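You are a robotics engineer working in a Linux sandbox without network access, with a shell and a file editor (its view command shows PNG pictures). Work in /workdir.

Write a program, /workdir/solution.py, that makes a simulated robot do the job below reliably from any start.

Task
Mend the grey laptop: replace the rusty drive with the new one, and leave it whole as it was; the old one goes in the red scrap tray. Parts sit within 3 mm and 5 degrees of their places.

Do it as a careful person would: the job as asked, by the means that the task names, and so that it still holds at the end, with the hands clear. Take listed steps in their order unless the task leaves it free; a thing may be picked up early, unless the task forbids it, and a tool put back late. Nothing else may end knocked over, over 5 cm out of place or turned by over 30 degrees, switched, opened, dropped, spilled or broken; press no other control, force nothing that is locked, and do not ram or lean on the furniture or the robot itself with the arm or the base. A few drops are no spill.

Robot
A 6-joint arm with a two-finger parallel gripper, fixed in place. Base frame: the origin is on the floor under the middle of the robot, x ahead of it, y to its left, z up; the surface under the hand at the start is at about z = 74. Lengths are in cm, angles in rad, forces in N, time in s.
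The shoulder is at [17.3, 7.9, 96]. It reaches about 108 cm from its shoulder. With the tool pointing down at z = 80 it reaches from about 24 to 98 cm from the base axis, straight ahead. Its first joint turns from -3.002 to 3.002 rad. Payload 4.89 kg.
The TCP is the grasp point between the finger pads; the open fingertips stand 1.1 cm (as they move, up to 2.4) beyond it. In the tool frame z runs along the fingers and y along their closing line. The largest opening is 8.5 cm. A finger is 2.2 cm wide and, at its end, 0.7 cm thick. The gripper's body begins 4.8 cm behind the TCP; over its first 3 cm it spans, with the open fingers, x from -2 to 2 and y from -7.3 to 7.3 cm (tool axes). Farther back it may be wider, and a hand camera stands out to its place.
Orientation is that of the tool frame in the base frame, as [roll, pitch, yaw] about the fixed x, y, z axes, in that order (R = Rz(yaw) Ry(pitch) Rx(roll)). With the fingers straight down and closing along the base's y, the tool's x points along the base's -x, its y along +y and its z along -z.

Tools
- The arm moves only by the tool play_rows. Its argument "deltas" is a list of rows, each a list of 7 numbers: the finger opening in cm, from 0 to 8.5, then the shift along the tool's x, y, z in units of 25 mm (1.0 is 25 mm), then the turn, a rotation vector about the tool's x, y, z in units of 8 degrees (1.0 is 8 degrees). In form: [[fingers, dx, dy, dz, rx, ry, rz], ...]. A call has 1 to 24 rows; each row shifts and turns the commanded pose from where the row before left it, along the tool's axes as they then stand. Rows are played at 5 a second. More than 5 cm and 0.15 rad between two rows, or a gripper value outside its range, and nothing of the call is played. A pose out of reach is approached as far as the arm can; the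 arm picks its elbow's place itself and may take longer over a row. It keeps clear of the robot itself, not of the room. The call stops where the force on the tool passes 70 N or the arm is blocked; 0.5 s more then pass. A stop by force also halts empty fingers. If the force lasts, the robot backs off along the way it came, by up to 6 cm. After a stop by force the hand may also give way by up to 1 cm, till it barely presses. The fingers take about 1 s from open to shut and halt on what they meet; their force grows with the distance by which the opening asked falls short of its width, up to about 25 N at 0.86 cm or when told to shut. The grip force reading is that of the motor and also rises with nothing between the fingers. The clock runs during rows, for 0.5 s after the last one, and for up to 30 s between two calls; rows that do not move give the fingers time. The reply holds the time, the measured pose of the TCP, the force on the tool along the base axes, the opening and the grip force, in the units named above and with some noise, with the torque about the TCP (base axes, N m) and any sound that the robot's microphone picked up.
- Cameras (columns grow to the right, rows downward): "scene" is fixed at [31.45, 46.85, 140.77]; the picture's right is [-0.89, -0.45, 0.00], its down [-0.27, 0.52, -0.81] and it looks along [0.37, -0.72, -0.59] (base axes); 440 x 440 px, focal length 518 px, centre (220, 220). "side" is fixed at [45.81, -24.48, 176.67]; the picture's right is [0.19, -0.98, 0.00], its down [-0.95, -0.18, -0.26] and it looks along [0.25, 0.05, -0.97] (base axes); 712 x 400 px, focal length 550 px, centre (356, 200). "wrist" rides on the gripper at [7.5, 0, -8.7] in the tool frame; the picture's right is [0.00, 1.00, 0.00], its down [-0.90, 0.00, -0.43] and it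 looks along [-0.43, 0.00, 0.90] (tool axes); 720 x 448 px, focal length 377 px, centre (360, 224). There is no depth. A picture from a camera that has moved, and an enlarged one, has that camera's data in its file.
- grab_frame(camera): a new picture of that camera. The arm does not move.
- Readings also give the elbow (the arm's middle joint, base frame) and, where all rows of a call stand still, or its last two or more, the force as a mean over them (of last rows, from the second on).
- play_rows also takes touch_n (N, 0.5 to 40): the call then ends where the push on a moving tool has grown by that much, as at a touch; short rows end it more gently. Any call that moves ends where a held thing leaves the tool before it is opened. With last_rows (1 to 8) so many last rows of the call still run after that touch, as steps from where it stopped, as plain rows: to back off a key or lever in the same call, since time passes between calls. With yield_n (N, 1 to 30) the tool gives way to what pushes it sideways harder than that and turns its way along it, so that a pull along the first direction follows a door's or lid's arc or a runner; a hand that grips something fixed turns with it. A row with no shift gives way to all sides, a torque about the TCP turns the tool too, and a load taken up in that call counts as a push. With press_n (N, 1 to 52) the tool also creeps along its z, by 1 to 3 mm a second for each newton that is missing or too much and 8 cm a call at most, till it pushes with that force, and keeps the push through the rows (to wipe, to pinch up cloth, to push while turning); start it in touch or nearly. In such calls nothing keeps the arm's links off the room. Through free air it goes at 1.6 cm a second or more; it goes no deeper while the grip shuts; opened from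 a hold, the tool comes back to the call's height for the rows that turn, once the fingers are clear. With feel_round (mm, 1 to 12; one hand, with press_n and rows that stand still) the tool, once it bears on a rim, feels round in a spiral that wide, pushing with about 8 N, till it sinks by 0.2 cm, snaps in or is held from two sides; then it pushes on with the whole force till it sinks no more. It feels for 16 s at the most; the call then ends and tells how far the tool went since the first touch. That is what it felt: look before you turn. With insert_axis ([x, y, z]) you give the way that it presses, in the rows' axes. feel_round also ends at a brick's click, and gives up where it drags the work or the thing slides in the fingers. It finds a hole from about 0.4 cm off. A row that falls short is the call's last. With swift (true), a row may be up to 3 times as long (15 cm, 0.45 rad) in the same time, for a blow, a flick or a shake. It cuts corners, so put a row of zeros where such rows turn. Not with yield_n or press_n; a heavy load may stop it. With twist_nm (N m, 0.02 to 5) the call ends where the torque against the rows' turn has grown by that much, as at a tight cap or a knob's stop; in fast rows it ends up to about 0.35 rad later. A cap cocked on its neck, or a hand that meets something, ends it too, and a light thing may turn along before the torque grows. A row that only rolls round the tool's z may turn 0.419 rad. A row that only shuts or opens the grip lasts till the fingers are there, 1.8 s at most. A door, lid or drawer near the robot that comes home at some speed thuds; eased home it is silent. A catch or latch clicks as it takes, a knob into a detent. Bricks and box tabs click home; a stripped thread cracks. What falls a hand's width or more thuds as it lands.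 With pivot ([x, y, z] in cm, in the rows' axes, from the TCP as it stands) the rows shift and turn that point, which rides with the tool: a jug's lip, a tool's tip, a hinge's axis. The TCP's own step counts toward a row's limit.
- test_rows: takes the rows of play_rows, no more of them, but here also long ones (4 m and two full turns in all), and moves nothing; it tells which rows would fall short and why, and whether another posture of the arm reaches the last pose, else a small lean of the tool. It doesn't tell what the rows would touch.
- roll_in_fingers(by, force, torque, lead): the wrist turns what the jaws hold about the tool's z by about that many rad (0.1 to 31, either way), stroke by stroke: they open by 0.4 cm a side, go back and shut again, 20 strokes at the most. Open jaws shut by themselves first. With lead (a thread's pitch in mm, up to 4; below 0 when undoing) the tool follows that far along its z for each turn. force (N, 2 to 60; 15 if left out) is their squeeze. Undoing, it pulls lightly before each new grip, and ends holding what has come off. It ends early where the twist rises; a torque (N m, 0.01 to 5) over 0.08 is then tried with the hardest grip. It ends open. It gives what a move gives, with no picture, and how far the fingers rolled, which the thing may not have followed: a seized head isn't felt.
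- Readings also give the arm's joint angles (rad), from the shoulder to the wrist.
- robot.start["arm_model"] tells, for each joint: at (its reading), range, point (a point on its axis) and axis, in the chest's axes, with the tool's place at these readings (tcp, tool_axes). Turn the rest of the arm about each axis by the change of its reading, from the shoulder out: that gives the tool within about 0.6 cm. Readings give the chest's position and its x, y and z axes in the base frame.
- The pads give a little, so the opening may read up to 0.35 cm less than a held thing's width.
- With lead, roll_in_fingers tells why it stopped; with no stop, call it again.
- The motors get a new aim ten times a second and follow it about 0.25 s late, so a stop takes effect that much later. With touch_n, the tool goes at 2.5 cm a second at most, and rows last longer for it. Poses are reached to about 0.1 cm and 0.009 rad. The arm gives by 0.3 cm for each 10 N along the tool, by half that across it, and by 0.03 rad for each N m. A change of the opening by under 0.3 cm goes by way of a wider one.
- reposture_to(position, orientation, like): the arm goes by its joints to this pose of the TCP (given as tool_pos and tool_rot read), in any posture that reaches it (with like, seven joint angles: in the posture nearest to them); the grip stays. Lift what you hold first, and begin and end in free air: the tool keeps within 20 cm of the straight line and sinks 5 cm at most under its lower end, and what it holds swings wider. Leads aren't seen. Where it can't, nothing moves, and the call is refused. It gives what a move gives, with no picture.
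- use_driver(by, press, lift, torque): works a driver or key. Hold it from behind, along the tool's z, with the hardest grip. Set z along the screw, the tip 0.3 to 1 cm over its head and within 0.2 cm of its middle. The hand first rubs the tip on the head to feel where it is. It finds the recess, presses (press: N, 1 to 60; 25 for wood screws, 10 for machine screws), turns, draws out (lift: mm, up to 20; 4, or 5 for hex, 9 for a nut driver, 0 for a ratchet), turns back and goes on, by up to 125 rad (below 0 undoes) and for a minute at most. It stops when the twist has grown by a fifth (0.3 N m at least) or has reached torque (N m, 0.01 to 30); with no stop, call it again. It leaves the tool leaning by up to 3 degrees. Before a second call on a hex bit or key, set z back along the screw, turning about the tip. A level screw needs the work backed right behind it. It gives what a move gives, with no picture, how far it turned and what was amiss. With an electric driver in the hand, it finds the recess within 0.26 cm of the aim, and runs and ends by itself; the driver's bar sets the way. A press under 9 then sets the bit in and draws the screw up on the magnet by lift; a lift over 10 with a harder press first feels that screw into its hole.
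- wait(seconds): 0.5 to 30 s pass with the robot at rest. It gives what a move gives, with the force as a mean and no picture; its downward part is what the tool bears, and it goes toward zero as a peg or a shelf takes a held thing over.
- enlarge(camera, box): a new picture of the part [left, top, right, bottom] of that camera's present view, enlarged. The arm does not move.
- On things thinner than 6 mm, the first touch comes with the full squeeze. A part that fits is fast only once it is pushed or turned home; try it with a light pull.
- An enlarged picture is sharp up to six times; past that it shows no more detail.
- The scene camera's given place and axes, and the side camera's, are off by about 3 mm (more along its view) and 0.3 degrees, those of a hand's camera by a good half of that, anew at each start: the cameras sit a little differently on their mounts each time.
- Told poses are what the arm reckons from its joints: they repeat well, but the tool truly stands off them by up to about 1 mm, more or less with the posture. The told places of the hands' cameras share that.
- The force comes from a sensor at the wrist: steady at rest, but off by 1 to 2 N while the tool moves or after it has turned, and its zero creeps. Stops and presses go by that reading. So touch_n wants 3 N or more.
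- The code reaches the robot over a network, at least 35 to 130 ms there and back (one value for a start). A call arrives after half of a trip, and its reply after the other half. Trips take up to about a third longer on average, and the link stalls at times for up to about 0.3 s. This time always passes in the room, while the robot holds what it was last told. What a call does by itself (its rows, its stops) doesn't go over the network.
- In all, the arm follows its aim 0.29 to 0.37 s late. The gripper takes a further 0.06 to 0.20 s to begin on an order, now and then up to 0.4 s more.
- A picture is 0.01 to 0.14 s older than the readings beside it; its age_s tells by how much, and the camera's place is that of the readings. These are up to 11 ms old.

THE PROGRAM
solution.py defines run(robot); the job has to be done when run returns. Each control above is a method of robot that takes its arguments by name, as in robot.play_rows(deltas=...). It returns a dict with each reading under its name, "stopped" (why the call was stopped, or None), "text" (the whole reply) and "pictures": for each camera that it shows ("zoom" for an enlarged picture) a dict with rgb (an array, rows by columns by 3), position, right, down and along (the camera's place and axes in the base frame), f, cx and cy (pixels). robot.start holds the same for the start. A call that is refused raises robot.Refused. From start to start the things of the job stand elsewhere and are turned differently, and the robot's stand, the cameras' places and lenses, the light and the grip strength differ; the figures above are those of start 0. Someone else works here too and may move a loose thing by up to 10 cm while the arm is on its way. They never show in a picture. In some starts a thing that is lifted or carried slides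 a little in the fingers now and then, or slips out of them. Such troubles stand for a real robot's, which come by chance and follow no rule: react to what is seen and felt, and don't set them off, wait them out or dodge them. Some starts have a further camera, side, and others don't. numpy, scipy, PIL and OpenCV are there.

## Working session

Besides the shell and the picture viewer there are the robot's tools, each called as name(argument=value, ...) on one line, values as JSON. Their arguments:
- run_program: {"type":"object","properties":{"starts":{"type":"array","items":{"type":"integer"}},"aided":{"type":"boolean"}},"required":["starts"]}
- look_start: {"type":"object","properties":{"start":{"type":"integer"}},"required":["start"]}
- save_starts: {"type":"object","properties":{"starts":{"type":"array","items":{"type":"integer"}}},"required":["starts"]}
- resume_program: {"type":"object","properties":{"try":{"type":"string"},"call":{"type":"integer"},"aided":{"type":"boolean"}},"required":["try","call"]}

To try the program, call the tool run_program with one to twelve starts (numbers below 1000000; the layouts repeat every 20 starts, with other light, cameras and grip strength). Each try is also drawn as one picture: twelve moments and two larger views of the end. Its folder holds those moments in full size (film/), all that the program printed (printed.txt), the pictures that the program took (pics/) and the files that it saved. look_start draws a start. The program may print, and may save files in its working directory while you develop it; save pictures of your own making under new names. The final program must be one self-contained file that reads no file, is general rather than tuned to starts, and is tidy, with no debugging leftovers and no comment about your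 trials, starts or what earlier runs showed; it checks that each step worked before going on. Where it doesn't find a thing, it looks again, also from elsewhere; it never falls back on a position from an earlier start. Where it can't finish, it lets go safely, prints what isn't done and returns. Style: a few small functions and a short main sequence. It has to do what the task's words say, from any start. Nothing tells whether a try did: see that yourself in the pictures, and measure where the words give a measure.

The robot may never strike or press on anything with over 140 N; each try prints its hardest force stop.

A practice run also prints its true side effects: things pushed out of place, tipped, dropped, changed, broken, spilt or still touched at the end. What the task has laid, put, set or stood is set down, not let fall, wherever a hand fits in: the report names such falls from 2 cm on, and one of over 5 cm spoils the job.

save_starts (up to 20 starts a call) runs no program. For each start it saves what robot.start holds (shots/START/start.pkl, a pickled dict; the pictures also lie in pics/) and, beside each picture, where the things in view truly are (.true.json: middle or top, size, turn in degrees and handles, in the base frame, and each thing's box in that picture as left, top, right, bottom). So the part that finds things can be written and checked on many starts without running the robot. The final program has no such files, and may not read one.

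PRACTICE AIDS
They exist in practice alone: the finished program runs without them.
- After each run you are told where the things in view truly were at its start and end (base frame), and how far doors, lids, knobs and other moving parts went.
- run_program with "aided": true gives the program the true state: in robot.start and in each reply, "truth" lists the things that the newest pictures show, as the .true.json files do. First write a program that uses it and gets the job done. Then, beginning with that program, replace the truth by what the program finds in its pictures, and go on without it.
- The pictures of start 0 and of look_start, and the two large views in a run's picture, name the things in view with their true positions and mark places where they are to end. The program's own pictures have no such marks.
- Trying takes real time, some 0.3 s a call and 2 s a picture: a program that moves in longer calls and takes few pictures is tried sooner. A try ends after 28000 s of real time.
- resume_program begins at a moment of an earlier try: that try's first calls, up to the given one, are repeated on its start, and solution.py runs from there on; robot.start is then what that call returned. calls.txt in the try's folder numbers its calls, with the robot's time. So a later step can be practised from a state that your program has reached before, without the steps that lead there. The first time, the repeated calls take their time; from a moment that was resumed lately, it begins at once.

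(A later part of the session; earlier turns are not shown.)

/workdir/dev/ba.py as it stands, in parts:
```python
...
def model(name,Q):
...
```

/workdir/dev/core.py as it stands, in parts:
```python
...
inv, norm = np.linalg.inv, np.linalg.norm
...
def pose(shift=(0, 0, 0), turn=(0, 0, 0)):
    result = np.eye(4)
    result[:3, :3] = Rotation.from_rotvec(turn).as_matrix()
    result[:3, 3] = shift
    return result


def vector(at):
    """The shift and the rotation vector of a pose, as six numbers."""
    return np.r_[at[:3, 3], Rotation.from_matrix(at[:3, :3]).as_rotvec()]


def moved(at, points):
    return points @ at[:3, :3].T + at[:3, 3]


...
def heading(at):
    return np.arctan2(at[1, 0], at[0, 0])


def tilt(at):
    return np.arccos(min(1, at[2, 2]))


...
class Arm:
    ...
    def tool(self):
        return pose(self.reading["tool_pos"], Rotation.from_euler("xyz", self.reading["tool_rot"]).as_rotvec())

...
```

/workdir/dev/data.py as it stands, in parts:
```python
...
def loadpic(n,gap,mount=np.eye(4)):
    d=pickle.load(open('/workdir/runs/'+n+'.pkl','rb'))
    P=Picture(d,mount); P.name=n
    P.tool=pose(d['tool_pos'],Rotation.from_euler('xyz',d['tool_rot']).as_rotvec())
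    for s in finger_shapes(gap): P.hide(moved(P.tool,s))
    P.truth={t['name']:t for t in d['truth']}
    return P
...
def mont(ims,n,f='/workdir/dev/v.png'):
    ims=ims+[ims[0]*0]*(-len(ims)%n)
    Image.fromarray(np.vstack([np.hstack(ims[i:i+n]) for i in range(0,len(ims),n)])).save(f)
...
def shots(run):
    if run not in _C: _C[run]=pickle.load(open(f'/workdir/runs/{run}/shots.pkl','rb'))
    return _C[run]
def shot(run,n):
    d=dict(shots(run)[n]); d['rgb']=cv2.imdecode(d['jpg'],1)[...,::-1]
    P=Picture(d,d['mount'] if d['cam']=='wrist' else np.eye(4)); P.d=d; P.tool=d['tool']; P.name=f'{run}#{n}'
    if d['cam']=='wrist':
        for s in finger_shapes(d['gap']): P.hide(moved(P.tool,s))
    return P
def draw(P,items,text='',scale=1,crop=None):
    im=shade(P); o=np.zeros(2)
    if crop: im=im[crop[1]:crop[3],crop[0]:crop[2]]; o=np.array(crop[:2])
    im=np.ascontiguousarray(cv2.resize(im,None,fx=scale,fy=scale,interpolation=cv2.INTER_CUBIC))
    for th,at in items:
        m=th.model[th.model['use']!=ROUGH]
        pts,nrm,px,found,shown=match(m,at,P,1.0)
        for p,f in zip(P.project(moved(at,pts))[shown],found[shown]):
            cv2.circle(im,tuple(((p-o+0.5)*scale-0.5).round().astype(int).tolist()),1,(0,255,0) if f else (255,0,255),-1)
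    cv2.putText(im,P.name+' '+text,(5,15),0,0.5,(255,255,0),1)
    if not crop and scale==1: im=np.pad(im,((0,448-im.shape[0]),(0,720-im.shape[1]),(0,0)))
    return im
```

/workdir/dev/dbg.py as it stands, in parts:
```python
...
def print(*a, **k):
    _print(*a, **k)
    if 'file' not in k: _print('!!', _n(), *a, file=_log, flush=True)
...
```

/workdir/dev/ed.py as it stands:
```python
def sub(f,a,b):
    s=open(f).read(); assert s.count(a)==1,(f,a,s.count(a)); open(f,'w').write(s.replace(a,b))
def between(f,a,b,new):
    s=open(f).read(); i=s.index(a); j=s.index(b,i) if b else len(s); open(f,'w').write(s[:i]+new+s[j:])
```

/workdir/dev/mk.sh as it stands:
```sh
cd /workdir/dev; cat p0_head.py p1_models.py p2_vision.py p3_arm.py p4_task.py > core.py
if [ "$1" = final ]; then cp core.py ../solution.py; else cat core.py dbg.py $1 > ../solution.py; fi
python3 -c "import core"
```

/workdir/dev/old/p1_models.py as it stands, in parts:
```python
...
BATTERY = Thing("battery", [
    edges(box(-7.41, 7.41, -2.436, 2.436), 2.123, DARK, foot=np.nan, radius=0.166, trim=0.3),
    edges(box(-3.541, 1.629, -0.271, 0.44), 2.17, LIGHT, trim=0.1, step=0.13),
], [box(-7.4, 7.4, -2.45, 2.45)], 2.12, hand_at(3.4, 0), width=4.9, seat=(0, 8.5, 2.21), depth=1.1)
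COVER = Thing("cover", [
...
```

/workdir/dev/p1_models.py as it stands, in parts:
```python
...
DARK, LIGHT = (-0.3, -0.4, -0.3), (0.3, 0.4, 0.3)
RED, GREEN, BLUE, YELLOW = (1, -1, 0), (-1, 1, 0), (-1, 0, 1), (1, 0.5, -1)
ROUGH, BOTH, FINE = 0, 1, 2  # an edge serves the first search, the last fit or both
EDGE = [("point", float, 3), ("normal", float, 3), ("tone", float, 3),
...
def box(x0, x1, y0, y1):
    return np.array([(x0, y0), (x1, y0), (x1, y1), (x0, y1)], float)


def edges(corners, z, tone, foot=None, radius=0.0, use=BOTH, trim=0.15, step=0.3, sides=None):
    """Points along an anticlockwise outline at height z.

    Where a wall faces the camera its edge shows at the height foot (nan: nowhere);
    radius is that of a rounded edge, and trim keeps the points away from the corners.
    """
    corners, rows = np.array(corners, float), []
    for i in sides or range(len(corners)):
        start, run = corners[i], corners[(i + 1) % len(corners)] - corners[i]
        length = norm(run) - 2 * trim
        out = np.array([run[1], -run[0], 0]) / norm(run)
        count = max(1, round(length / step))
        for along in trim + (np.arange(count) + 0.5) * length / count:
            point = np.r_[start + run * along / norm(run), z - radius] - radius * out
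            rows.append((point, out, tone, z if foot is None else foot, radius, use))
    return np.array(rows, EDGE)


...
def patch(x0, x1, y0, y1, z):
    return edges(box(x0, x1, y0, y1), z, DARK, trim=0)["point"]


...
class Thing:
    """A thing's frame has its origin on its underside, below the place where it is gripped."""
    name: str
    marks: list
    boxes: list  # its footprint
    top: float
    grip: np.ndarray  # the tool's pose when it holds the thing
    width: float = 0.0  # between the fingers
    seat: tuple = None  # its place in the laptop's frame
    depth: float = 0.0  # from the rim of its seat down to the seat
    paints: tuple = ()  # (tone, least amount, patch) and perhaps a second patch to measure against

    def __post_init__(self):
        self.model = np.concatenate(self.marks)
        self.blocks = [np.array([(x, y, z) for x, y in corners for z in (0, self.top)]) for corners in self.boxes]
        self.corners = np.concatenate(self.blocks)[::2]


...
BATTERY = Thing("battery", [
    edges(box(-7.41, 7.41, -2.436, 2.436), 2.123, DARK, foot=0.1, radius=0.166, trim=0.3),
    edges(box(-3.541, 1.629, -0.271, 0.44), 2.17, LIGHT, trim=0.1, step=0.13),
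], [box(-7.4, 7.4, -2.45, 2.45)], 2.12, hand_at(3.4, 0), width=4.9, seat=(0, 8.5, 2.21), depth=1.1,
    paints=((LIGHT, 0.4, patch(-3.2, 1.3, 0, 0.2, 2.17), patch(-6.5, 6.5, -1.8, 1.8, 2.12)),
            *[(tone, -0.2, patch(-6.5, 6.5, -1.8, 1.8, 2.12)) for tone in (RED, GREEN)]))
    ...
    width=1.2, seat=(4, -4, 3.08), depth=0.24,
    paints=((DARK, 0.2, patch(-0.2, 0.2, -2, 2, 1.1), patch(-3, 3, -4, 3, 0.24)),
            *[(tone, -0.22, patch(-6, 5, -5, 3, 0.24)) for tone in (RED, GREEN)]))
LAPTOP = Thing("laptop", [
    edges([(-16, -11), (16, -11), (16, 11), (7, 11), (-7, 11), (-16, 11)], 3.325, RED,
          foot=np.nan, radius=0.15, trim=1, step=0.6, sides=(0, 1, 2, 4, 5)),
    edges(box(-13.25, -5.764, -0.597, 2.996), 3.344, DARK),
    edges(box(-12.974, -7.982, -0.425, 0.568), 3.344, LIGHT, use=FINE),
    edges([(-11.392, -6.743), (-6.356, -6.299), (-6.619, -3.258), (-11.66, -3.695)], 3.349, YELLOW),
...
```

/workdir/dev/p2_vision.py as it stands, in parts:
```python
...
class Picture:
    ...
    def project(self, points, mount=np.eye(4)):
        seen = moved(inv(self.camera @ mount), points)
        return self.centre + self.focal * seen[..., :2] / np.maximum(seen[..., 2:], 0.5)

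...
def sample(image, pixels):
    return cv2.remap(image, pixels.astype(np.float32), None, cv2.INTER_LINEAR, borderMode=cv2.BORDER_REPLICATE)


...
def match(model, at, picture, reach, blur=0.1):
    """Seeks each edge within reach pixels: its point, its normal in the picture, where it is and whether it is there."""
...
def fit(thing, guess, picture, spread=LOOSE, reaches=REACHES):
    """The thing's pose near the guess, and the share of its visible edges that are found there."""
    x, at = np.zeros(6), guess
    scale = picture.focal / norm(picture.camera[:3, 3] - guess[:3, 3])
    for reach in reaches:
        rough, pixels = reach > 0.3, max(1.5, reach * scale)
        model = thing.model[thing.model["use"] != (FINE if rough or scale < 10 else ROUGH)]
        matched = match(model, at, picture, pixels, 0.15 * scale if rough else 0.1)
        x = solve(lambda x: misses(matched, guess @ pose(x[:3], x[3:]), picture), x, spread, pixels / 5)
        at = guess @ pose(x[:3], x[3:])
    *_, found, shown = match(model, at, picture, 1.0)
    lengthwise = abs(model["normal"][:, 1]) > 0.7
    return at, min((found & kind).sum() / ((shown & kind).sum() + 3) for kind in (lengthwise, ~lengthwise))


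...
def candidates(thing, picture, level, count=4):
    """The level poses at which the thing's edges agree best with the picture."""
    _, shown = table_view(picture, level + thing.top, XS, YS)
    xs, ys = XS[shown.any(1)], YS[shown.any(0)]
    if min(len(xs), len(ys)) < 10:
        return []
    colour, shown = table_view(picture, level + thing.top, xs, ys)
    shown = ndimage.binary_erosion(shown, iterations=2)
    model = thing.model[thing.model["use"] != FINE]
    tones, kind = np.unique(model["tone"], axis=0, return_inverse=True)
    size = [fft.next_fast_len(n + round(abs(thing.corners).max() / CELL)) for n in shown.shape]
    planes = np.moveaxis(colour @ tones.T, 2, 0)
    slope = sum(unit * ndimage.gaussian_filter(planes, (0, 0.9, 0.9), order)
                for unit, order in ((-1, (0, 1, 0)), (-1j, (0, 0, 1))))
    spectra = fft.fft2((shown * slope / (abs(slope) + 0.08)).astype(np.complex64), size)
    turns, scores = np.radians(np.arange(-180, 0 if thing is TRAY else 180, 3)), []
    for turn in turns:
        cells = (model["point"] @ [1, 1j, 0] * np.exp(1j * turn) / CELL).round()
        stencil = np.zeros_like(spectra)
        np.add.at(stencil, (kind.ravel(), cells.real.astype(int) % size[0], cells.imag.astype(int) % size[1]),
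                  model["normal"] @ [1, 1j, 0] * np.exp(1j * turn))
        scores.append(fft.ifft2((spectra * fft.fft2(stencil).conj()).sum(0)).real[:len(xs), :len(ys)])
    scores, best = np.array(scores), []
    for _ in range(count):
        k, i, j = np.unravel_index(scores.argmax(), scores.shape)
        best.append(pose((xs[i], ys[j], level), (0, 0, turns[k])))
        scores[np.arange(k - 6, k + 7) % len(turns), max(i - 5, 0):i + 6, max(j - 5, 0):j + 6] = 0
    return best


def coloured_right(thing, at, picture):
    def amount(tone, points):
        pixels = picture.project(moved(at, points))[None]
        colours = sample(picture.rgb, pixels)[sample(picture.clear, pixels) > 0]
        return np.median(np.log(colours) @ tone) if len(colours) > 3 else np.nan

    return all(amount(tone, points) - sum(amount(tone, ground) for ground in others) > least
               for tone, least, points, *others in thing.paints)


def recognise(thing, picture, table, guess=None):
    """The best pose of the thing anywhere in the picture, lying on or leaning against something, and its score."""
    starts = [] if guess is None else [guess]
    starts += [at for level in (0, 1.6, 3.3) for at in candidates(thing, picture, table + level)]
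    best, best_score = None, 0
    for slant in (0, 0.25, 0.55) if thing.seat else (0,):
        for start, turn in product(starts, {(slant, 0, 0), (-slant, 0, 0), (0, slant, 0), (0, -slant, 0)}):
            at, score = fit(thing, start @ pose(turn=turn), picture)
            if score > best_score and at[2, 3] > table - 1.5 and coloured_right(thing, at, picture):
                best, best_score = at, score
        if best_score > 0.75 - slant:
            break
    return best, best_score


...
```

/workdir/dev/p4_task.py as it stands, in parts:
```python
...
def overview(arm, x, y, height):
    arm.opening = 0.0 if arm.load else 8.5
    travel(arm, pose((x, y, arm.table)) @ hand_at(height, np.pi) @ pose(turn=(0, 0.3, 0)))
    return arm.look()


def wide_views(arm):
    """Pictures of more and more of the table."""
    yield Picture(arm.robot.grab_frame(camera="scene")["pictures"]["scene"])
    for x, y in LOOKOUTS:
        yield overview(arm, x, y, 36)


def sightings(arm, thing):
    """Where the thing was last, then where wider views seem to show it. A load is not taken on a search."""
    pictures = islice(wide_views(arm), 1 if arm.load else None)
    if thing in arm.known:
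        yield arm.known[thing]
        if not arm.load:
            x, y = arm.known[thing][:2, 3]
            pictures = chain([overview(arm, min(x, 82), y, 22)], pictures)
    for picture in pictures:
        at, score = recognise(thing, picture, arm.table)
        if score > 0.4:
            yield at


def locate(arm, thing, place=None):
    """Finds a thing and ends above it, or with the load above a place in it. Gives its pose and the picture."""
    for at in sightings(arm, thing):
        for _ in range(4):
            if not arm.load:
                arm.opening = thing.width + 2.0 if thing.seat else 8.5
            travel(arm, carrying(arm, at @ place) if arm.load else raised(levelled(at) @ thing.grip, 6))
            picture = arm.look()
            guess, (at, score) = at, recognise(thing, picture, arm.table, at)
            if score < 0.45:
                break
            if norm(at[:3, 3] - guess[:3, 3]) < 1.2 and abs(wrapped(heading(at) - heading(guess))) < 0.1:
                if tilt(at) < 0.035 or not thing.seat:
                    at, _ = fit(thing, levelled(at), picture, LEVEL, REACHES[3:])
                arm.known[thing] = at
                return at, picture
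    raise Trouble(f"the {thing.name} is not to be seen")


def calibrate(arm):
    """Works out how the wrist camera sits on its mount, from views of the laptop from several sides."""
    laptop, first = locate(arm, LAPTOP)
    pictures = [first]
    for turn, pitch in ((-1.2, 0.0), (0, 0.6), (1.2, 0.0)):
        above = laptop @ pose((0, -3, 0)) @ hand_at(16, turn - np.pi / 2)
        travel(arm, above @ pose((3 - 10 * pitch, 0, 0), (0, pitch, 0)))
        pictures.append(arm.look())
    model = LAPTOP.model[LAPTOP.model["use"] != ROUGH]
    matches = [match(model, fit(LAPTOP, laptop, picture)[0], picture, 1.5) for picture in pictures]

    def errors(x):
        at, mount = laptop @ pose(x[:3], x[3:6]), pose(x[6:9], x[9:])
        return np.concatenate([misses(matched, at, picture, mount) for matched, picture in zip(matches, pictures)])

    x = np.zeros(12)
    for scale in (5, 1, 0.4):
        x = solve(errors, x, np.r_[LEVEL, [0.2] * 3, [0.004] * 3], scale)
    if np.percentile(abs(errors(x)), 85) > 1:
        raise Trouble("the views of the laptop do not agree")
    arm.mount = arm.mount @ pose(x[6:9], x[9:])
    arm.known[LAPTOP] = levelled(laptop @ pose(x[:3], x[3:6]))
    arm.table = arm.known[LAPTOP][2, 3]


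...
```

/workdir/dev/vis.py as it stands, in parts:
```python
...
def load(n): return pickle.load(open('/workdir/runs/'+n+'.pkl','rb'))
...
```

```bash
cd /workdir/dev; cat > a.py <<'EOF'
from data import *
def f(T): return ' '.join('%6.1f'%v for v in vector(T)*[10,10,10,1e3,1e3,1e3]-[75,0,-87,-349,-349,1543])
for r in ('008_start0','008_start3'):
    for n,d in list(shots(r).items())[:34]:
        if d['cam']=='wrist':
            P=shot(r,n); print(r,n,f(inv(P.tool)@P.camera@inv(P.d['mount'])),P.tool[:3,3],round(np.degrees(heading(P.tool))),d['load'],d['gap'],d.get('age_s'))
import glob
for n in sorted(glob.glob('/workdir/runs/006_start7/*.pkl'))[:12]:
    d=pickle.load(open(n,'rb')); P=loadpic(n[14:-4],3); print(n,f(inv(P.tool)@P.camera))
EOF
python3 a.py; grep -n "grab_frame" -B3 -A8 lib.py | head -50
```

```text
008_start0 3    1.2   -0.6   -0.5    1.1   -0.9   -0.6 [ 59.73 -21.01  94.49] 171 None 8.52 0.107
008_start0 5    0.1   -1.0   -0.4   -0.5   -2.0    1.5 [ 59.53 -18.48  90.01] 103 None 8.52 0.096
008_start0 7    1.0   -0.7    0.6    0.8   -1.4    0.8 [ 63.15 -21.84  90.05] 171 None 8.52 0.096
008_start0 9    1.1    1.0   -0.4    0.7    0.7    0.6 [ 58.71 -24.02  90.01] -120 None 8.52 0.095
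008_start0 12    1.0   -0.2    0.1    1.4    0.3    0.7 [ 51.99   8.03 110.03] 180 None 8.52 0.122
008_start0 14    0.7    0.8   -0.1   -0.5    1.5    0.1 [ 71.67 -23.18  85.54] -99 None 6.92 0.104
008_start0 20    0.5    1.2   -0.5    2.3    0.3    1.0 [ 71.72 -23.16  82.32] -99 battery 4.88 0.099
008_start0 22    0.3    1.0   -0.2    1.1    1.8    1.3 [49.45  6.8  82.38] -99 battery 4.88 0.117
008_start0 30    0.9   -0.4    0.2    1.6   -1.0    1.6 [ 52.09   7.97 110.02] -180 None 8.52 0.097
008_start0 32    1.1   -0.5    0.1    1.2    0.2    0.7 [ 55.   -45.07 109.92] 180 None 8.52 0.092
008_start0 34    1.0   -0.6   -0.4    1.3   -0.3    1.3 [ 58.65 -25.28  85.87] 171 None 3.16 0.1
008_start0 40    0.7   -0.5   -0.5    1.5    0.1    1.4 [ 58.67 -25.33  81.72] 171 cover 1.21 0.1
008_start0 42    1.0   -0.2   -0.3    1.3   -2.0    1.4 [ 59.37 -52.57  81.58] 171 cover 1.21 0.112
008_start0 50    1.2    0.0   -0.4    1.2   -0.9    1.3 [75.59  6.2  89.  ] -180 None 8.52 0.096
008_start0 52    1.0   -0.3   -0.1    1.6   -2.2   -0.3 [ 56.65 -29.8   84.55] 171 None 2.99 0.116
008_start0 58    1.1   -0.1   -0.3    1.8   -2.2   -0.2 [ 56.73 -29.74  82.27] 171 rusty drive 1.0 0.094
008_start0 60    1.3   -0.3   -0.3    1.1   -0.9    0.3 [72.28  6.06 82.3 ] 180 rusty drive 1.0 0.112
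008_start0 67    1.0   -0.3   -0.3    1.7    0.1    0.5 [72.06  6.05 83.78] 180 None 3.04 0.109
008_start0 70    1.3   -0.3   -0.4    3.0   -0.3    0.7 [72.77  5.99 84.37] -179 None 3.04 0.105
008_start0 72    0.9   -0.2   -0.5    3.4   -0.7    0.8 [ 51.97   7.99 110.02] -180 None 8.52 0.103
008_start0 74    1.2    0.0    0.1    2.7   -1.7    0.2 [71.19  5.81 85.9 ] 180 None 2.99 0.115
008_start0 76    1.4   -0.3   -0.0    0.6   -0.5    0.4 [ 54.96 -44.95 110.  ] 180 None 8.52 0.098
008_start0 78    1.3   -0.4   -0.3    1.5   -0.3    0.4 [ 81.65 -41.89  83.91] -179 None 3.08 0.094
008_start0 84    1.2   -0.1   -0.3    1.1   -0.3    0.4 [ 81.97 -41.85  82.36] -180 new drive 1.0 0.107
008_start0 86    0.9   -0.5   -0.2    1.2   -1.8   -0.5 [ 56.69 -29.79  82.42] 171 new drive 1.0 0.118
008_start0 97    1.1   -0.5   -0.2    1.8   -1.3    0.7 [ 56.75 -29.78  84.63] 171 None 3.04 0.1
008_start0 99    1.0   -0.6   -0.4    1.1    0.1    0.2 [ 59.35 -52.66  82.81] 171 None 3.25 0.114
008_start0 105    1.1   -0.7   -0.1    0.9   -1.7   -0.9 [ 59.33 -52.64  81.69] 171 cover 1.21 0.092
008_start0 107    1.1   -0.4   -0.5    1.4   -0.5    0.5 [ 58.72 -25.18  81.82] 171 cover 1.21 0.103
008_start3 3    0.2   -1.4   -0.2    1.2   -0.0    0.0 [ 83.62 -22.6   93.84] 168 None 8.53 0.022
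008_start3 5    0.3   -1.4   -0.4    1.0   -1.4    1.9 [ 83.18 -23.51  94.14] 168 None 8.53 0.035
008_start3 7   -1.0   -0.4   -0.4    0.2   -1.2   -0.1 [ 83.65 -20.78  90.18] 99 None 8.53 0.018
008_start3 9   -0.4   -0.8   -0.5    1.6    0.6    1.2 [ 85.45 -22.75  90.15] 138 None 8.53 0.021
008_start3 11    1.8   -0.5   -0.2   -0.5    0.7    0.5 [ 82.49 -26.16  90.15] -123 None 8.53 0.048
008_start3 14    0.3   -1.3   -0.4    0.1    0.5    1.1 [ 52.     8.02 110.23] 180 None 8.53 0.031
008_start3 16    1.2    0.0   -0.1    1.3   -0.0    0.7 [ 95.11 -25.88  85.64] -103 None 6.91 0.041
008_start3 22    1.5   -0.0   -0.4   -0.7    1.3    0.6 [ 94.77 -25.68  82.36] -102 battery 4.93 0.048
008_start3 25    1.8   -0.0   -0.5    0.6   -0.4    0.8 [ 66.72 -21.43  82.53] -102 battery 4.93 0.042
008_start3 33    0.5   -1.4   -0.1    0.2    0.1    0.4 [ 51.81   8.06 109.93] 180 None 8.53 0.039
008_start3 35    0.2   -1.4   -0.4    0.8   -0.5    0.5 [ 82.43 -27.17  85.87] 168 None 3.25 0.039
008_start3 41    0.1   -1.2   -0.1    1.4    0.3    0.2 [ 82.27 -27.25  81.8 ] 168 cover 1.21 0.019
008_start3 43    0.0   -1.4   -0.2    1.0    0.0    0.5 [62.29 19.19 81.92] 168 cover 1.21 0.037
008_start3 51   -0.3   -1.3   -0.6    0.2    1.3    0.7 [85.22  6.95 89.1 ] 180 None 8.53 0.044
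008_start3 53    0.6   -1.6   -0.4   -0.0    1.3    0.8 [85.25  5.9  89.08] 180 None 8.53 0.023
008_start3 55    0.0   -1.3   -0.3    1.5   -0.5    1.8 [ 80.09 -31.74  84.58] 168 None 3.07 0.045
008_start3 61    0.1   -1.4   -0.5    0.6    0.2    1.3 [ 80.02 -31.72  82.38] 168 rusty drive 0.99 0.025
008_start3 64    0.6   -1.5   -0.5    0.5   -0.1   -0.1 [82.09  5.93 82.6 ] 180 rusty drive 0.99 0.03
008_start3 68    0.7   -1.4   -0.1    0.6    0.2    0.5 [ 51.85   7.96 109.98] 180 rusty drive 0.99 0.038
008_start3 70    0.8   -1.6   -0.2    1.5    0.3   -0.4 [ 55.32 -45.05 109.99] -180 rusty drive 0.99 0.04
008_start3 72    0.5   -1.3    0.0    1.0    0.3    0.8 [ 77.95 -15.01 110.2 ] 180 rusty drive 0.99 0.031
008_start3 74    0.5   -1.3   -0.2    0.5    0.3    1.6 [82.36  5.86 83.05] -180 rusty drive 0.99 0.018
008_start3 81    0.4   -1.5   -0.5    0.5   -0.0   -0.2 [82.32  5.9  83.52] 180 None 3.01 0.026
008_start3 85    1.5    0.7    0.3   -0.9   -0.1    0.7 [ 46.28 -85.94  86.41] -82 None 3.01 0.047
008_start3 88    0.8   -1.5   -0.5    1.5    1.6    2.2 [ 51.8    7.95 110.15] -180 None 8.53 0.025
008_start3 90    0.3   -1.4   -0.0    0.4   -0.6    0.0 [81.1   5.54 85.18] 179 None 2.94 0.048
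008_start3 98    0.4   -1.6   -0.6    1.3    1.4    0.1 [81.86  5.64 84.73] 180 None 3.01 0.025
008_start3 100    0.2   -1.8   -0.3    1.5    1.2   -0.2 [82.26  5.82 83.74] 180 None 3.01 0.025
/workdir/runs/006_start7/bat0.pkl    0.8    0.7    0.1    3.2    1.4   -0.2
/workdir/runs/006_start7/bat1.pkl    0.9   -0.8   -0.3    0.9   -1.2   -0.4
/workdir/runs/006_start7/bat2.pkl    0.6   -0.5    0.1    1.9   -3.8   -1.7
/workdir/runs/006_start7/bat3.pkl    1.2    0.3   -0.7    1.1    1.3   -0.3
/workdir/runs/006_start7/bat4.pkl    0.5    0.6    0.3    2.9    0.1   -0.2
/workdir/runs/006_start7/bat5.pkl   -0.3    1.1   -0.5    0.5    2.4    0.4
/workdir/runs/006_start7/bat6.pkl    0.0    0.9   -0.6   -0.1    2.2   -0.9
/workdir/runs/006_start7/bat_above.pkl   -0.2    1.0   -0.3    0.9    1.1   -0.1
/workdir/runs/006_start7/bat_at.pkl   -0.2    0.8   -0.3   -0.0    2.0    0.0
/workdir/runs/006_start7/bat_grip.pkl   -0.3    1.0   -0.4    0.5    2.4   -0.5
/workdir/runs/006_start7/bat_held.pkl   -0.5    0.9   -0.4    0.8    1.7   -1.0
/workdir/runs/006_start7/bat_hover.pkl   -0.6    1.0   -0.4    0.2    2.5   -0.4
40-        s.g=g
41-        s.last=s.r.play_rows(deltas=[[g,0,0,0,0,0,0]]*n); s.show('grip')
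42-    def pic(s,name,cam='wrist',box=None):
43:        r=s.r.enlarge(camera=cam,box=box) if box else s.r.grab_frame(camera=cam)
44-        P=r['pictures']['zoom' if box else cam]
45-        Image.fromarray(np.asarray(P['rgb'],np.uint8)).save(name+'.png')
46-        pickle.dump(dict(P,truth=r.get('truth'),tool_pos=s.last['tool_pos'],tool_rot=s.last['tool_rot']),open(name+'.pkl','wb'))
47-        return r
48-def truth(r,name):
49-    T=r['truth']
50-    if isinstance(T,dict): T=T['things']
51-    return [t for t in T if t['name']==name][0]
```

```bash
cd /workdir/dev; cat > a.py <<'EOF'
from data import *
def g(T): return None if T is None else '%s h%.1f t%.1f' % (T[:3, 3].round(2), np.degrees(heading(T)), np.degrees(tilt(T)))
ims=[]
for n in (47,129):
    P=shot('008_start2',n); at,sc=fit(BATTERY,pose((56.45,14.52,74),(0,0,np.radians(-93.2))),P); print('true',sc,g(at),coloured_right(BATTERY,at,P))
    ims.append(draw(P,[(BATTERY,at)],scale=5,crop=(90,320,220,410)))
    for lv in (0,1.6,3.3):
        for c in candidates(BATTERY,P,74+lv,6):
            at,sc=fit(BATTERY,c,P); print(n,g(c),'%.2f'%sc,g(at),coloured_right(BATTERY,at,P))
mont(ims,2)
EOF
python3 a.py
```

```text
true 0.7572254335260116 [56.14 14.74 74.15] h-93.1 t1.4 True
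47 [58.4  -0.85 74.  ] h-3.0 t0.0 0.36 [58.66 -1.16 73.63] h-8.5 t6.3 True
47 [57.  -0.5 74. ] h174.0 t0.0 0.18 [57.23 -0.54 73.98] h169.8 t4.9 True
47 [59.1  -0.85 74.  ] h177.0 t0.0 0.36 [59.96 -1.52 73.98] h175.6 t2.8 False
47 [ 60.15 -23.6   74.  ] h87.0 t0.0 0.58 [ 60.21 -23.78  73.95] h84.5 t4.5 True
47 [54.9 -0.5 74. ] h177.0 t0.0 0.21 [55.29 -0.48 74.13] h174.2 t7.5 True
47 [ 60.15 -23.95  74.  ] h-93.0 t0.0 0.61 [ 60.28 -24.05  73.83] h-94.0 t4.0 True
47 [56.3  0.2 75.6] h-3.0 t0.0 0.21 [ 5.659e+01 -3.000e-02  7.525e+01] h-9.2 t0.4 True
47 [56.3  0.2 75.6] h177.0 t0.0 0.32 [57.37 -0.   75.39] h-177.0 t4.8 True
47 [ 59.1 -22.2  75.6] h87.0 t0.0 0.59 [ 59.22 -22.65  75.29] h86.3 t4.8 True
47 [58.4  -0.15 75.6 ] h-3.0 t0.0 0.45 [59.28 -0.75 75.53] h-3.3 t1.6 False
47 [54.2   0.55 75.6 ] h174.0 t0.0 0.18 [54.43  0.53 75.73] h177.0 t4.1 True
47 [ 59.1  -22.55  75.6 ] h-93.0 t0.0 0.62 [ 59.08 -22.56  75.47] h-93.3 t3.8 True
47 [56.65  0.9  77.3 ] h-3.0 t0.0 0.41 [5.682e+01 4.000e-02 7.714e+01] h-2.3 t7.2 True
47 [55.25  1.25 77.3 ] h174.0 t0.0 0.21 [54.93  1.33 77.12] h168.4 t2.3 True
47 [ 58.05 -20.8   77.3 ] h87.0 t0.0 0.60 [ 58.05 -21.26  76.88] h87.6 t6.0 True
47 [54.55  1.25 77.3 ] h-3.0 t0.0 0.23 [55.37  0.87 76.92] h-10.3 t2.1 True
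47 [53.15  1.25 77.3 ] h177.0 t0.0 0.21 [53.28  1.49 77.37] h177.1 t2.6 False
47 [ 64.35 -11.7   77.3 ] h87.0 t0.0 0.51 [ 64.85 -11.    77.38] h80.9 t5.2 True
true 0.7803468208092486 [56.21 14.73 74.1 ] h-93.3 t2.3 True
129 [103.2 -20.8  74. ] h-24.0 t0.0 0.49 [103.3  -20.8   74.17] h-26.0 t7.1 False
129 [103.55 -20.8   74.  ] h156.0 t0.0 0.50 [103.94 -21.16  74.2 ] h155.4 t5.4 False
129 [65.75 18.75 74.  ] h-90.0 t0.0 0.28 [65.5  18.3  74.07] h-89.9 t8.7 False
129 [58.4  -0.85 74.  ] h-3.0 t0.0 0.31 [58.8  -1.06 73.79] h-8.6 t5.9 True
129 [105.65 -21.85  74.  ] h-24.0 t0.0 0.61 [104.66 -21.61  73.84] h-25.2 t8.2 False
129 [66.1 15.6 74. ] h-90.0 t0.0 0.36 [65.97 15.27 73.55] h-91.2 t8.2 False
129 [101.1 -19.4  75.6] h-24.0 t0.0 0.62 [101.8  -19.77  75.83] h-24.9 t7.0 False
129 [64.7  18.75 75.6 ] h-90.0 t0.0 0.28 [64.58 18.56 75.2 ] h-88.0 t9.1 False
129 [101.45 -19.4   75.6 ] h156.0 t0.0 0.52 [101.67 -19.68  76.02] h154.7 t9.5 False
129 [64.7  18.75 75.6 ] h90.0 t0.0 0.33 [64.78 18.03 75.02] h91.3 t11.8 False
129 [64.7 16.3 75.6] h-90.0 t0.0 0.44 [64.4  16.5  75.47] h-90.9 t9.2 False
129 [103.2  -20.45  75.6 ] h-24.0 t0.0 0.54 [103.23 -20.48  75.77] h-23.2 t8.6 False
129 [ 99.  -18.   77.3] h-24.0 t0.0 0.54 [ 99.68 -18.34  77.41] h-25.0 t5.9 False
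129 [63.3  19.45 77.3 ] h-90.0 t0.0 0.26 [63.18 18.88 76.93] h-89.2 t8.7 False
129 [ 99.  -18.   77.3] h156.0 t0.0 0.53 [ 99.32 -18.09  77.74] h154.4 t9.1 False
129 [63.3  19.45 77.3 ] h90.0 t0.0 0.33 [63.27 19.79 76.84] h91.9 t12.6 False
129 [63.3 17.  77.3] h-90.0 t0.0 0.46 [63.24 16.82 76.88] h-91.1 t9.0 False
129 [101.1  -19.05  77.3 ] h-24.0 t0.0 0.44 [101.22 -19.08  77.38] h-22.6 t6.9 False
```

View /workdir/dev/v.png

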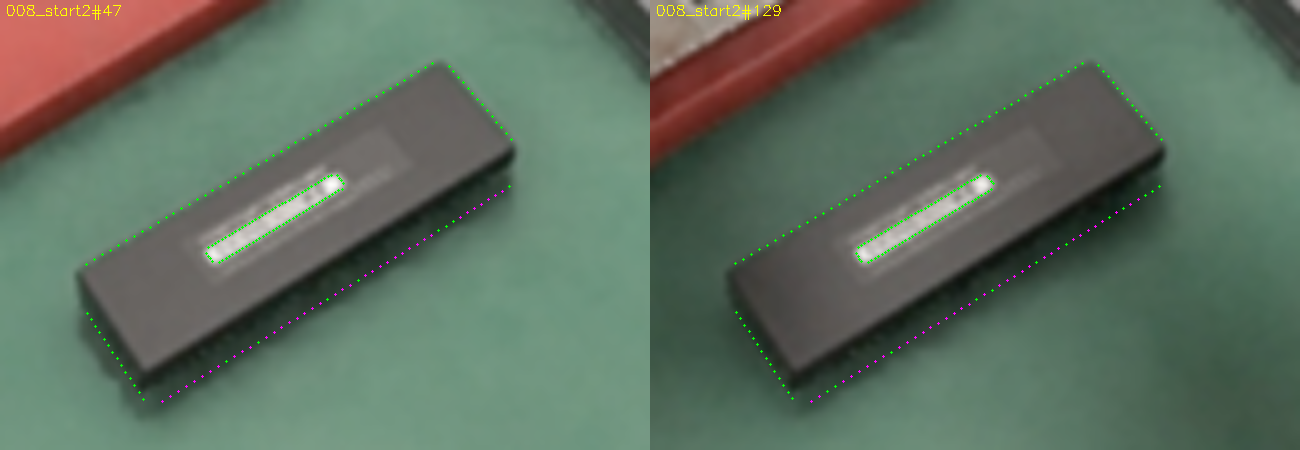

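```bash
cd /workdir/dev; python3 - <<'EOF'
from ed import *
f='p1_models.py'
sub(f,"ROUGH, BOTH, FINE = 0, 1, 2  # an edge serves the first search, the last fit or both","SEARCH, ROUGH, ALWAYS, FINE = range(4)  # an edge serves the search, also rough fits, all of them, or fine fits only")
sub(f,"use=BOTH","use=ALWAYS")
sub(f,"    paints: tuple = ()  # (tone, least amount, patch) and perhaps a second patch to measure against\n","    paints: tuple = ()  # (tone, least amount of it, patch)\n    sure: float = 0.45  # the score from which a fit is believed\n")
between(f,"paints=((LIGHT, 0.4","COVER =","""paints=tuple((tone, -0.2, patch(-6.5, 6.5, -1.8, 1.8, 2.12)) for tone in (RED, GREEN)), sure=0.62)
""")
between(f,"paints=((DARK, 0.2","LAPTOP =","""paints=tuple((tone, -0.22, patch(-6, 5, -5, 3, 0.24)) for tone in (RED, GREEN)))
""")
sub(f,"2.123, DARK, foot=0.1, radius=0.166, trim=0.3),\n","2.123, DARK, foot=np.nan, radius=0.166, trim=0.3),\n    edges(box(-7.6, 7.6, -2.6, 2.6), 2.123, RED, use=SEARCH, step=0.15),\n")
sub(f,"""        self.model = np.concatenate(self.marks)
""","""        model = np.concatenate(self.marks)
        self.outline = model[model["use"] != FINE]
        self.rough, self.fine = (model[np.isin(model["use"], (ALWAYS, use))] for use in (ROUGH, FINE))
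""")
f='p2_vision.py'
between(f,'def coloured_right(','def recognise(','''def coloured_right(thing, at, picture):
    for tone, least, points in thing.paints:
        pixels = picture.project(moved(at, points))[None]
        colours = sample(picture.rgb, pixels)[sample(picture.clear, pixels) > 0]
        if len(colours) < 4 or np.median(np.log(colours) @ tone) < least:
            return False
    return True


''')
sub(f,'thing.model[thing.model["use"] != (FINE if rough or scale < 10 else ROUGH)]','thing.rough if rough or scale < 10 else thing.fine')
sub(f,'thing.model[thing.model["use"] != FINE]','thing.outline')
sub(f,'if best_score > 0.75 - slant:','if best_score > thing.sure + 0.2:')
f='p4_task.py'
sub(f,'''    model = LAPTOP.model[LAPTOP.model["use"] != ROUGH]
    matches = [match(model,''','''    matches = [match(LAPTOP.fine,''')
between(f,'def sightings(','def locate(','''def sightings(arm, thing):
    """Where the thing was last, then where wider views show it. A load is not taken along on a search."""
    pictures = islice(wide_views(arm), 1 if arm.load else None)
    last = arm.known.pop(thing, None)
    if last is not None:
        yield last
        if not arm.load:
            pictures = chain([overview(arm, min(last[0, 3], 82), last[1, 3], 24)], pictures)
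    for picture in pictures:
        at, score = recognise(thing, picture, arm.table)
        if score > thing.sure + 0.05 and (last is None or norm(at[:3, 3] - last[:3, 3]) < 25):
            yield at


''')
sub(f,'if score < 0.45:','if score < thing.sure:')
sub('data.py',"th.model[th.model['use']!=ROUGH]","th.fine")
EOF
bash mk.sh; cat > a.py <<'EOF'
from data import *
def g(T): return None if T is None else '%s h%.1f t%.1f' % (T[:3, 3].round(2), np.degrees(heading(T)), np.degrees(tilt(T)))
for r,ns in (('008_start2',(1,14,34,47,80,129,182,184,200)),('008_start3',(1,16,35,48,82,72,343,345))):
    for n in ns:
        P=shot(r,n)
        for th in (BATTERY,):
            at,sc=recognise(th,P,74); print(r,n,P.d['cam'],th.name,'%.2f'%sc,g(at))
EOF
python3 a.py
```

```text
008_start2 1 scene battery 0.00 None
008_start2 14 wrist battery 0.88 [ 71.67 -16.44  76.16] h-93.1 t0.3
008_start2 34 wrist battery 0.36 [ 73.17 -22.47  73.93] h-91.7 t22.5
008_start2 47 scene battery 0.88 [56.12 14.76 74.18] h-93.4 t1.4
008_start2 80 scene battery 0.52 [ 67.94 -56.67  77.24] h-59.4 t34.9
008_start2 129 scene battery 0.88 [55.4  15.22 75.28] h-92.2 t2.0
008_start2 182 wrist battery 0.30 [ 59.02 -26.82  78.01] h4.8 t14.2
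008_start2 184 wrist battery 0.88 [56.45 14.53 73.97] h-93.2 t0.6
008_start2 200 wrist battery 0.88 [ 71.7  -16.45  76.16] h-93.2 t0.1
008_start3 1 scene battery 0.88 [ 96.73 -26.76  74.09] h-102.9 t2.0
008_start3 16 wrist battery 0.88 [ 95.44 -25.91  76.28] h-102.2 t0.3
008_start3 35 wrist battery 0.55 [ 90.   -11.95  74.22] h80.4 t27.3
008_start3 48 scene battery 0.88 [ 67.17 -20.46  74.06] h-102.1 t1.0
008_start3 82 scene battery 0.84 [ 66.96 -20.08  74.5 ] h-101.8 t4.9
008_start3 72 wrist battery 0.88 [ 66.79 -21.37  74.34] h-102.3 t0.9
008_start3 343 wrist battery 0.55 [ 89.27 -13.73  74.31] h-99.9 t35.4
008_start3 345 wrist battery 0.88 [ 66.82 -21.41  74.07] h-102.3 t0.2
```

```bash
cd /workdir/dev; python3 - <<'EOF'
from ed import *
f='p4_task.py'
between(f,'def sightings(','def locate(','''def sightings(arm, thing):
    """Places where the thing may be, the likeliest first. A load is not taken along on a search."""
    pictures, last, far = islice(wide_views(arm), 1 if arm.load else None), arm.known.get(thing), []
    if last is not None:
        yield last
        if not arm.load:
            pictures = chain([overview(arm, min(last[0, 3], 82), last[1, 3], 24)], pictures)
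    for picture in pictures:
        at, score = recognise(thing, picture, arm.table)
        if score > thing.sure and (last is None or norm(at[:3, 3] - last[:3, 3]) < 25):
            yield at
        elif score > thing.sure + 0.15:
            far.append(at)
    if thing.seat:
        yield locate(arm, LAPTOP)[0] @ pose(thing.seat)
    yield from far


''')
EOF
bash mk.sh
```

```text
(no output)
```

run_program(starts=[3,16,6,18])

```text
start 3: the program ran to its end; ended at 279 s after 150 calls; force stops 0; side effects: none; picture: runs/009_start3/film.png
truly, at the start (base frame, cm): grey laptop middle [87.3, -24.1, 76.1], turned -102.0 degrees; new drive middle [60.0, -40.9, 74.9], turned 59.0 degrees; grey bay cover middle [84.3, -29.1, 77.6], turned -102.0 degrees; slim battery middle [95.5, -25.8, 77.3], turned -102.0 degrees; rusty drive middle [80.2, -31.6, 76.1], turned -102.0 degrees; scrap top [82.3, 6.0, 74.4], turned -90.0 degrees
truly, at the end (base frame, cm): grey laptop middle [84.8, -23.4, 76.1], turned -102.0 degrees; new drive middle [77.7, -30.9, 76.1], turned -102.0 degrees; grey bay cover middle [81.9, -28.4, 77.6], turned -102.0 degrees; slim battery middle [93.0, -25.2, 77.3], turned -102.0 degrees; rusty drive middle [82.5, 6.0, 75.3], turned -90.0 degrees; scrap top [82.3, 6.0, 74.4], turned -90.0 degrees; small memory module middle [88.9, -24.6, 75.6], turned -102.0 degrees; small memory module middle [85.5, -23.8, 75.6], turned -102.0 degrees; leaflet middle [119.3, -8.9, 87.3], turned -93.0 degrees; red scrap tray middle [82.3, 6.0, 75.1], turned -90.0 degrees
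The laptop is mended and the rusty drive is in the scrap tray.

start 16: the program ran to its end; ended at 280 s after 157 calls; force stops 0; side effects: none; picture: runs/009_start16/film.png
truly, at the start (base frame, cm): grey laptop middle [84.2, -18.5, 76.1], turned -86.0 degrees; new drive middle [85.6, -51.6, 74.9], turned -124.0 degrees; grey bay cover middle [82.8, -24.1, 77.6], turned -86.0 degrees; slim battery middle [92.6, -17.9, 77.3], turned -86.0 degrees; rusty drive middle [79.6, -27.7, 76.1], turned -86.0 degrees; scrap top [77.3, 11.0, 74.4], turned -90.0 degrees
truly, at the end (base frame, cm): grey laptop middle [84.2, -18.5, 76.1], turned -86.0 degrees; new drive middle [79.5, -27.7, 76.1], turned -86.0 degrees; grey bay cover middle [82.8, -24.1, 77.6], turned -86.0 degrees; slim battery middle [92.5, -17.9, 77.3], turned -86.0 degrees; rusty drive middle [77.4, 11.0, 75.3], turned -90.0 degrees; scrap top [77.3, 11.0, 74.4], turned -90.0 degrees; small memory module middle [88.4, -18.4, 75.6], turned -86.0 degrees; small memory module middle [85.0, -18.7, 75.6], turned -86.0 degrees; leaflet middle [116.6, -13.2, 87.3], turned -89.0 degrees; red scrap tray middle [77.3, 11.0, 75.1], turned -90.0 degrees
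The laptop is mended and the rusty drive is in the scrap tray.

start 6: the program ran to its end; ended at 252 s after 140 calls; force stops 0; side effects: none; picture: runs/009_start6/film.png
truly, at the start (base frame, cm): grey laptop middle [66.1, -31.9, 76.1], turned -109.0 degrees; new drive middle [88.1, -31.7, 74.9], turned -92.0 degrees; grey bay cover middle [62.6, -36.5, 77.6], turned -109.0 degrees; slim battery middle [74.0, -34.6, 77.3], turned -109.0 degrees; rusty drive middle [58.2, -38.5, 76.1], turned -109.0 degrees; scrap top [77.3, 1.0, 74.4], turned -90.0 degrees; small memory module middle [70.0, -33.5, 75.6], turned -109.0 degrees
truly, at the end (base frame, cm): grey laptop middle [66.0, -31.9, 76.1], turned -109.0 degrees; new drive middle [58.1, -38.5, 76.1], turned -109.0 degrees; grey bay cover middle [62.5, -36.5, 77.6], turned -109.0 degrees; slim battery middle [74.0, -34.6, 77.3], turned -109.0 degrees; rusty drive middle [77.4, 0.9, 75.3], turned -90.0 degrees; scrap top [77.3, 1.0, 74.4], turned -90.0 degrees; small memory module middle [70.0, -33.5, 75.6], turned -109.0 degrees; small memory module middle [66.7, -32.4, 75.6], turned -109.0 degrees; red scrap tray middle [77.3, 1.0, 75.1], turned -90.0 degrees; leaflet middle [114.0, -21.4, 87.3], turned -95.0 degrees
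Trying again, as the fingers missed the cover.
The laptop is mended and the rusty drive is in the scrap tray.

start 18: the program ran to its end; ended at 248 s after 136 calls; force stops 0; side effects: none; picture: runs/009_start18/film.png
truly, at the start (base frame, cm): grey laptop middle [64.5, -32.9, 76.1], turned -85.0 degrees; new drive middle [66.1, -63.6, 74.9], turned -169.0 degrees; grey bay cover middle [63.2, -38.5, 77.6], turned -85.0 degrees; slim battery middle [72.9, -32.2, 77.3], turned -85.0 degrees; rusty drive middle [59.9, -42.1, 76.1], turned -85.0 degrees; scrap top [67.3, 1.0, 74.4], turned -90.0 degrees; red scrap tray middle [67.3, 1.0, 75.1], turned -90.0 degrees
truly, at the end (base frame, cm): grey laptop middle [64.5, -32.9, 76.1], turned -85.0 degrees; new drive middle [59.9, -42.1, 76.1], turned -85.0 degrees; grey bay cover middle [63.1, -38.5, 77.6], turned -85.0 degrees; slim battery middle [72.9, -32.2, 77.3], turned -85.0 degrees; rusty drive middle [67.4, 1.0, 75.3], turned -90.0 degrees; scrap top [67.3, 1.0, 74.4], turned -90.0 degrees; small memory module middle [68.7, -32.8, 75.6], turned -85.0 degrees; small memory module middle [65.3, -33.1, 75.6], turned -85.0 degrees; leaflet middle [90.2, -26.4, 87.3], turned -93.0 degrees; red scrap tray middle [67.3, 1.0, 75.1], turned -90.0 degrees
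The laptop is mended and the rusty drive is in the scrap tray.
```

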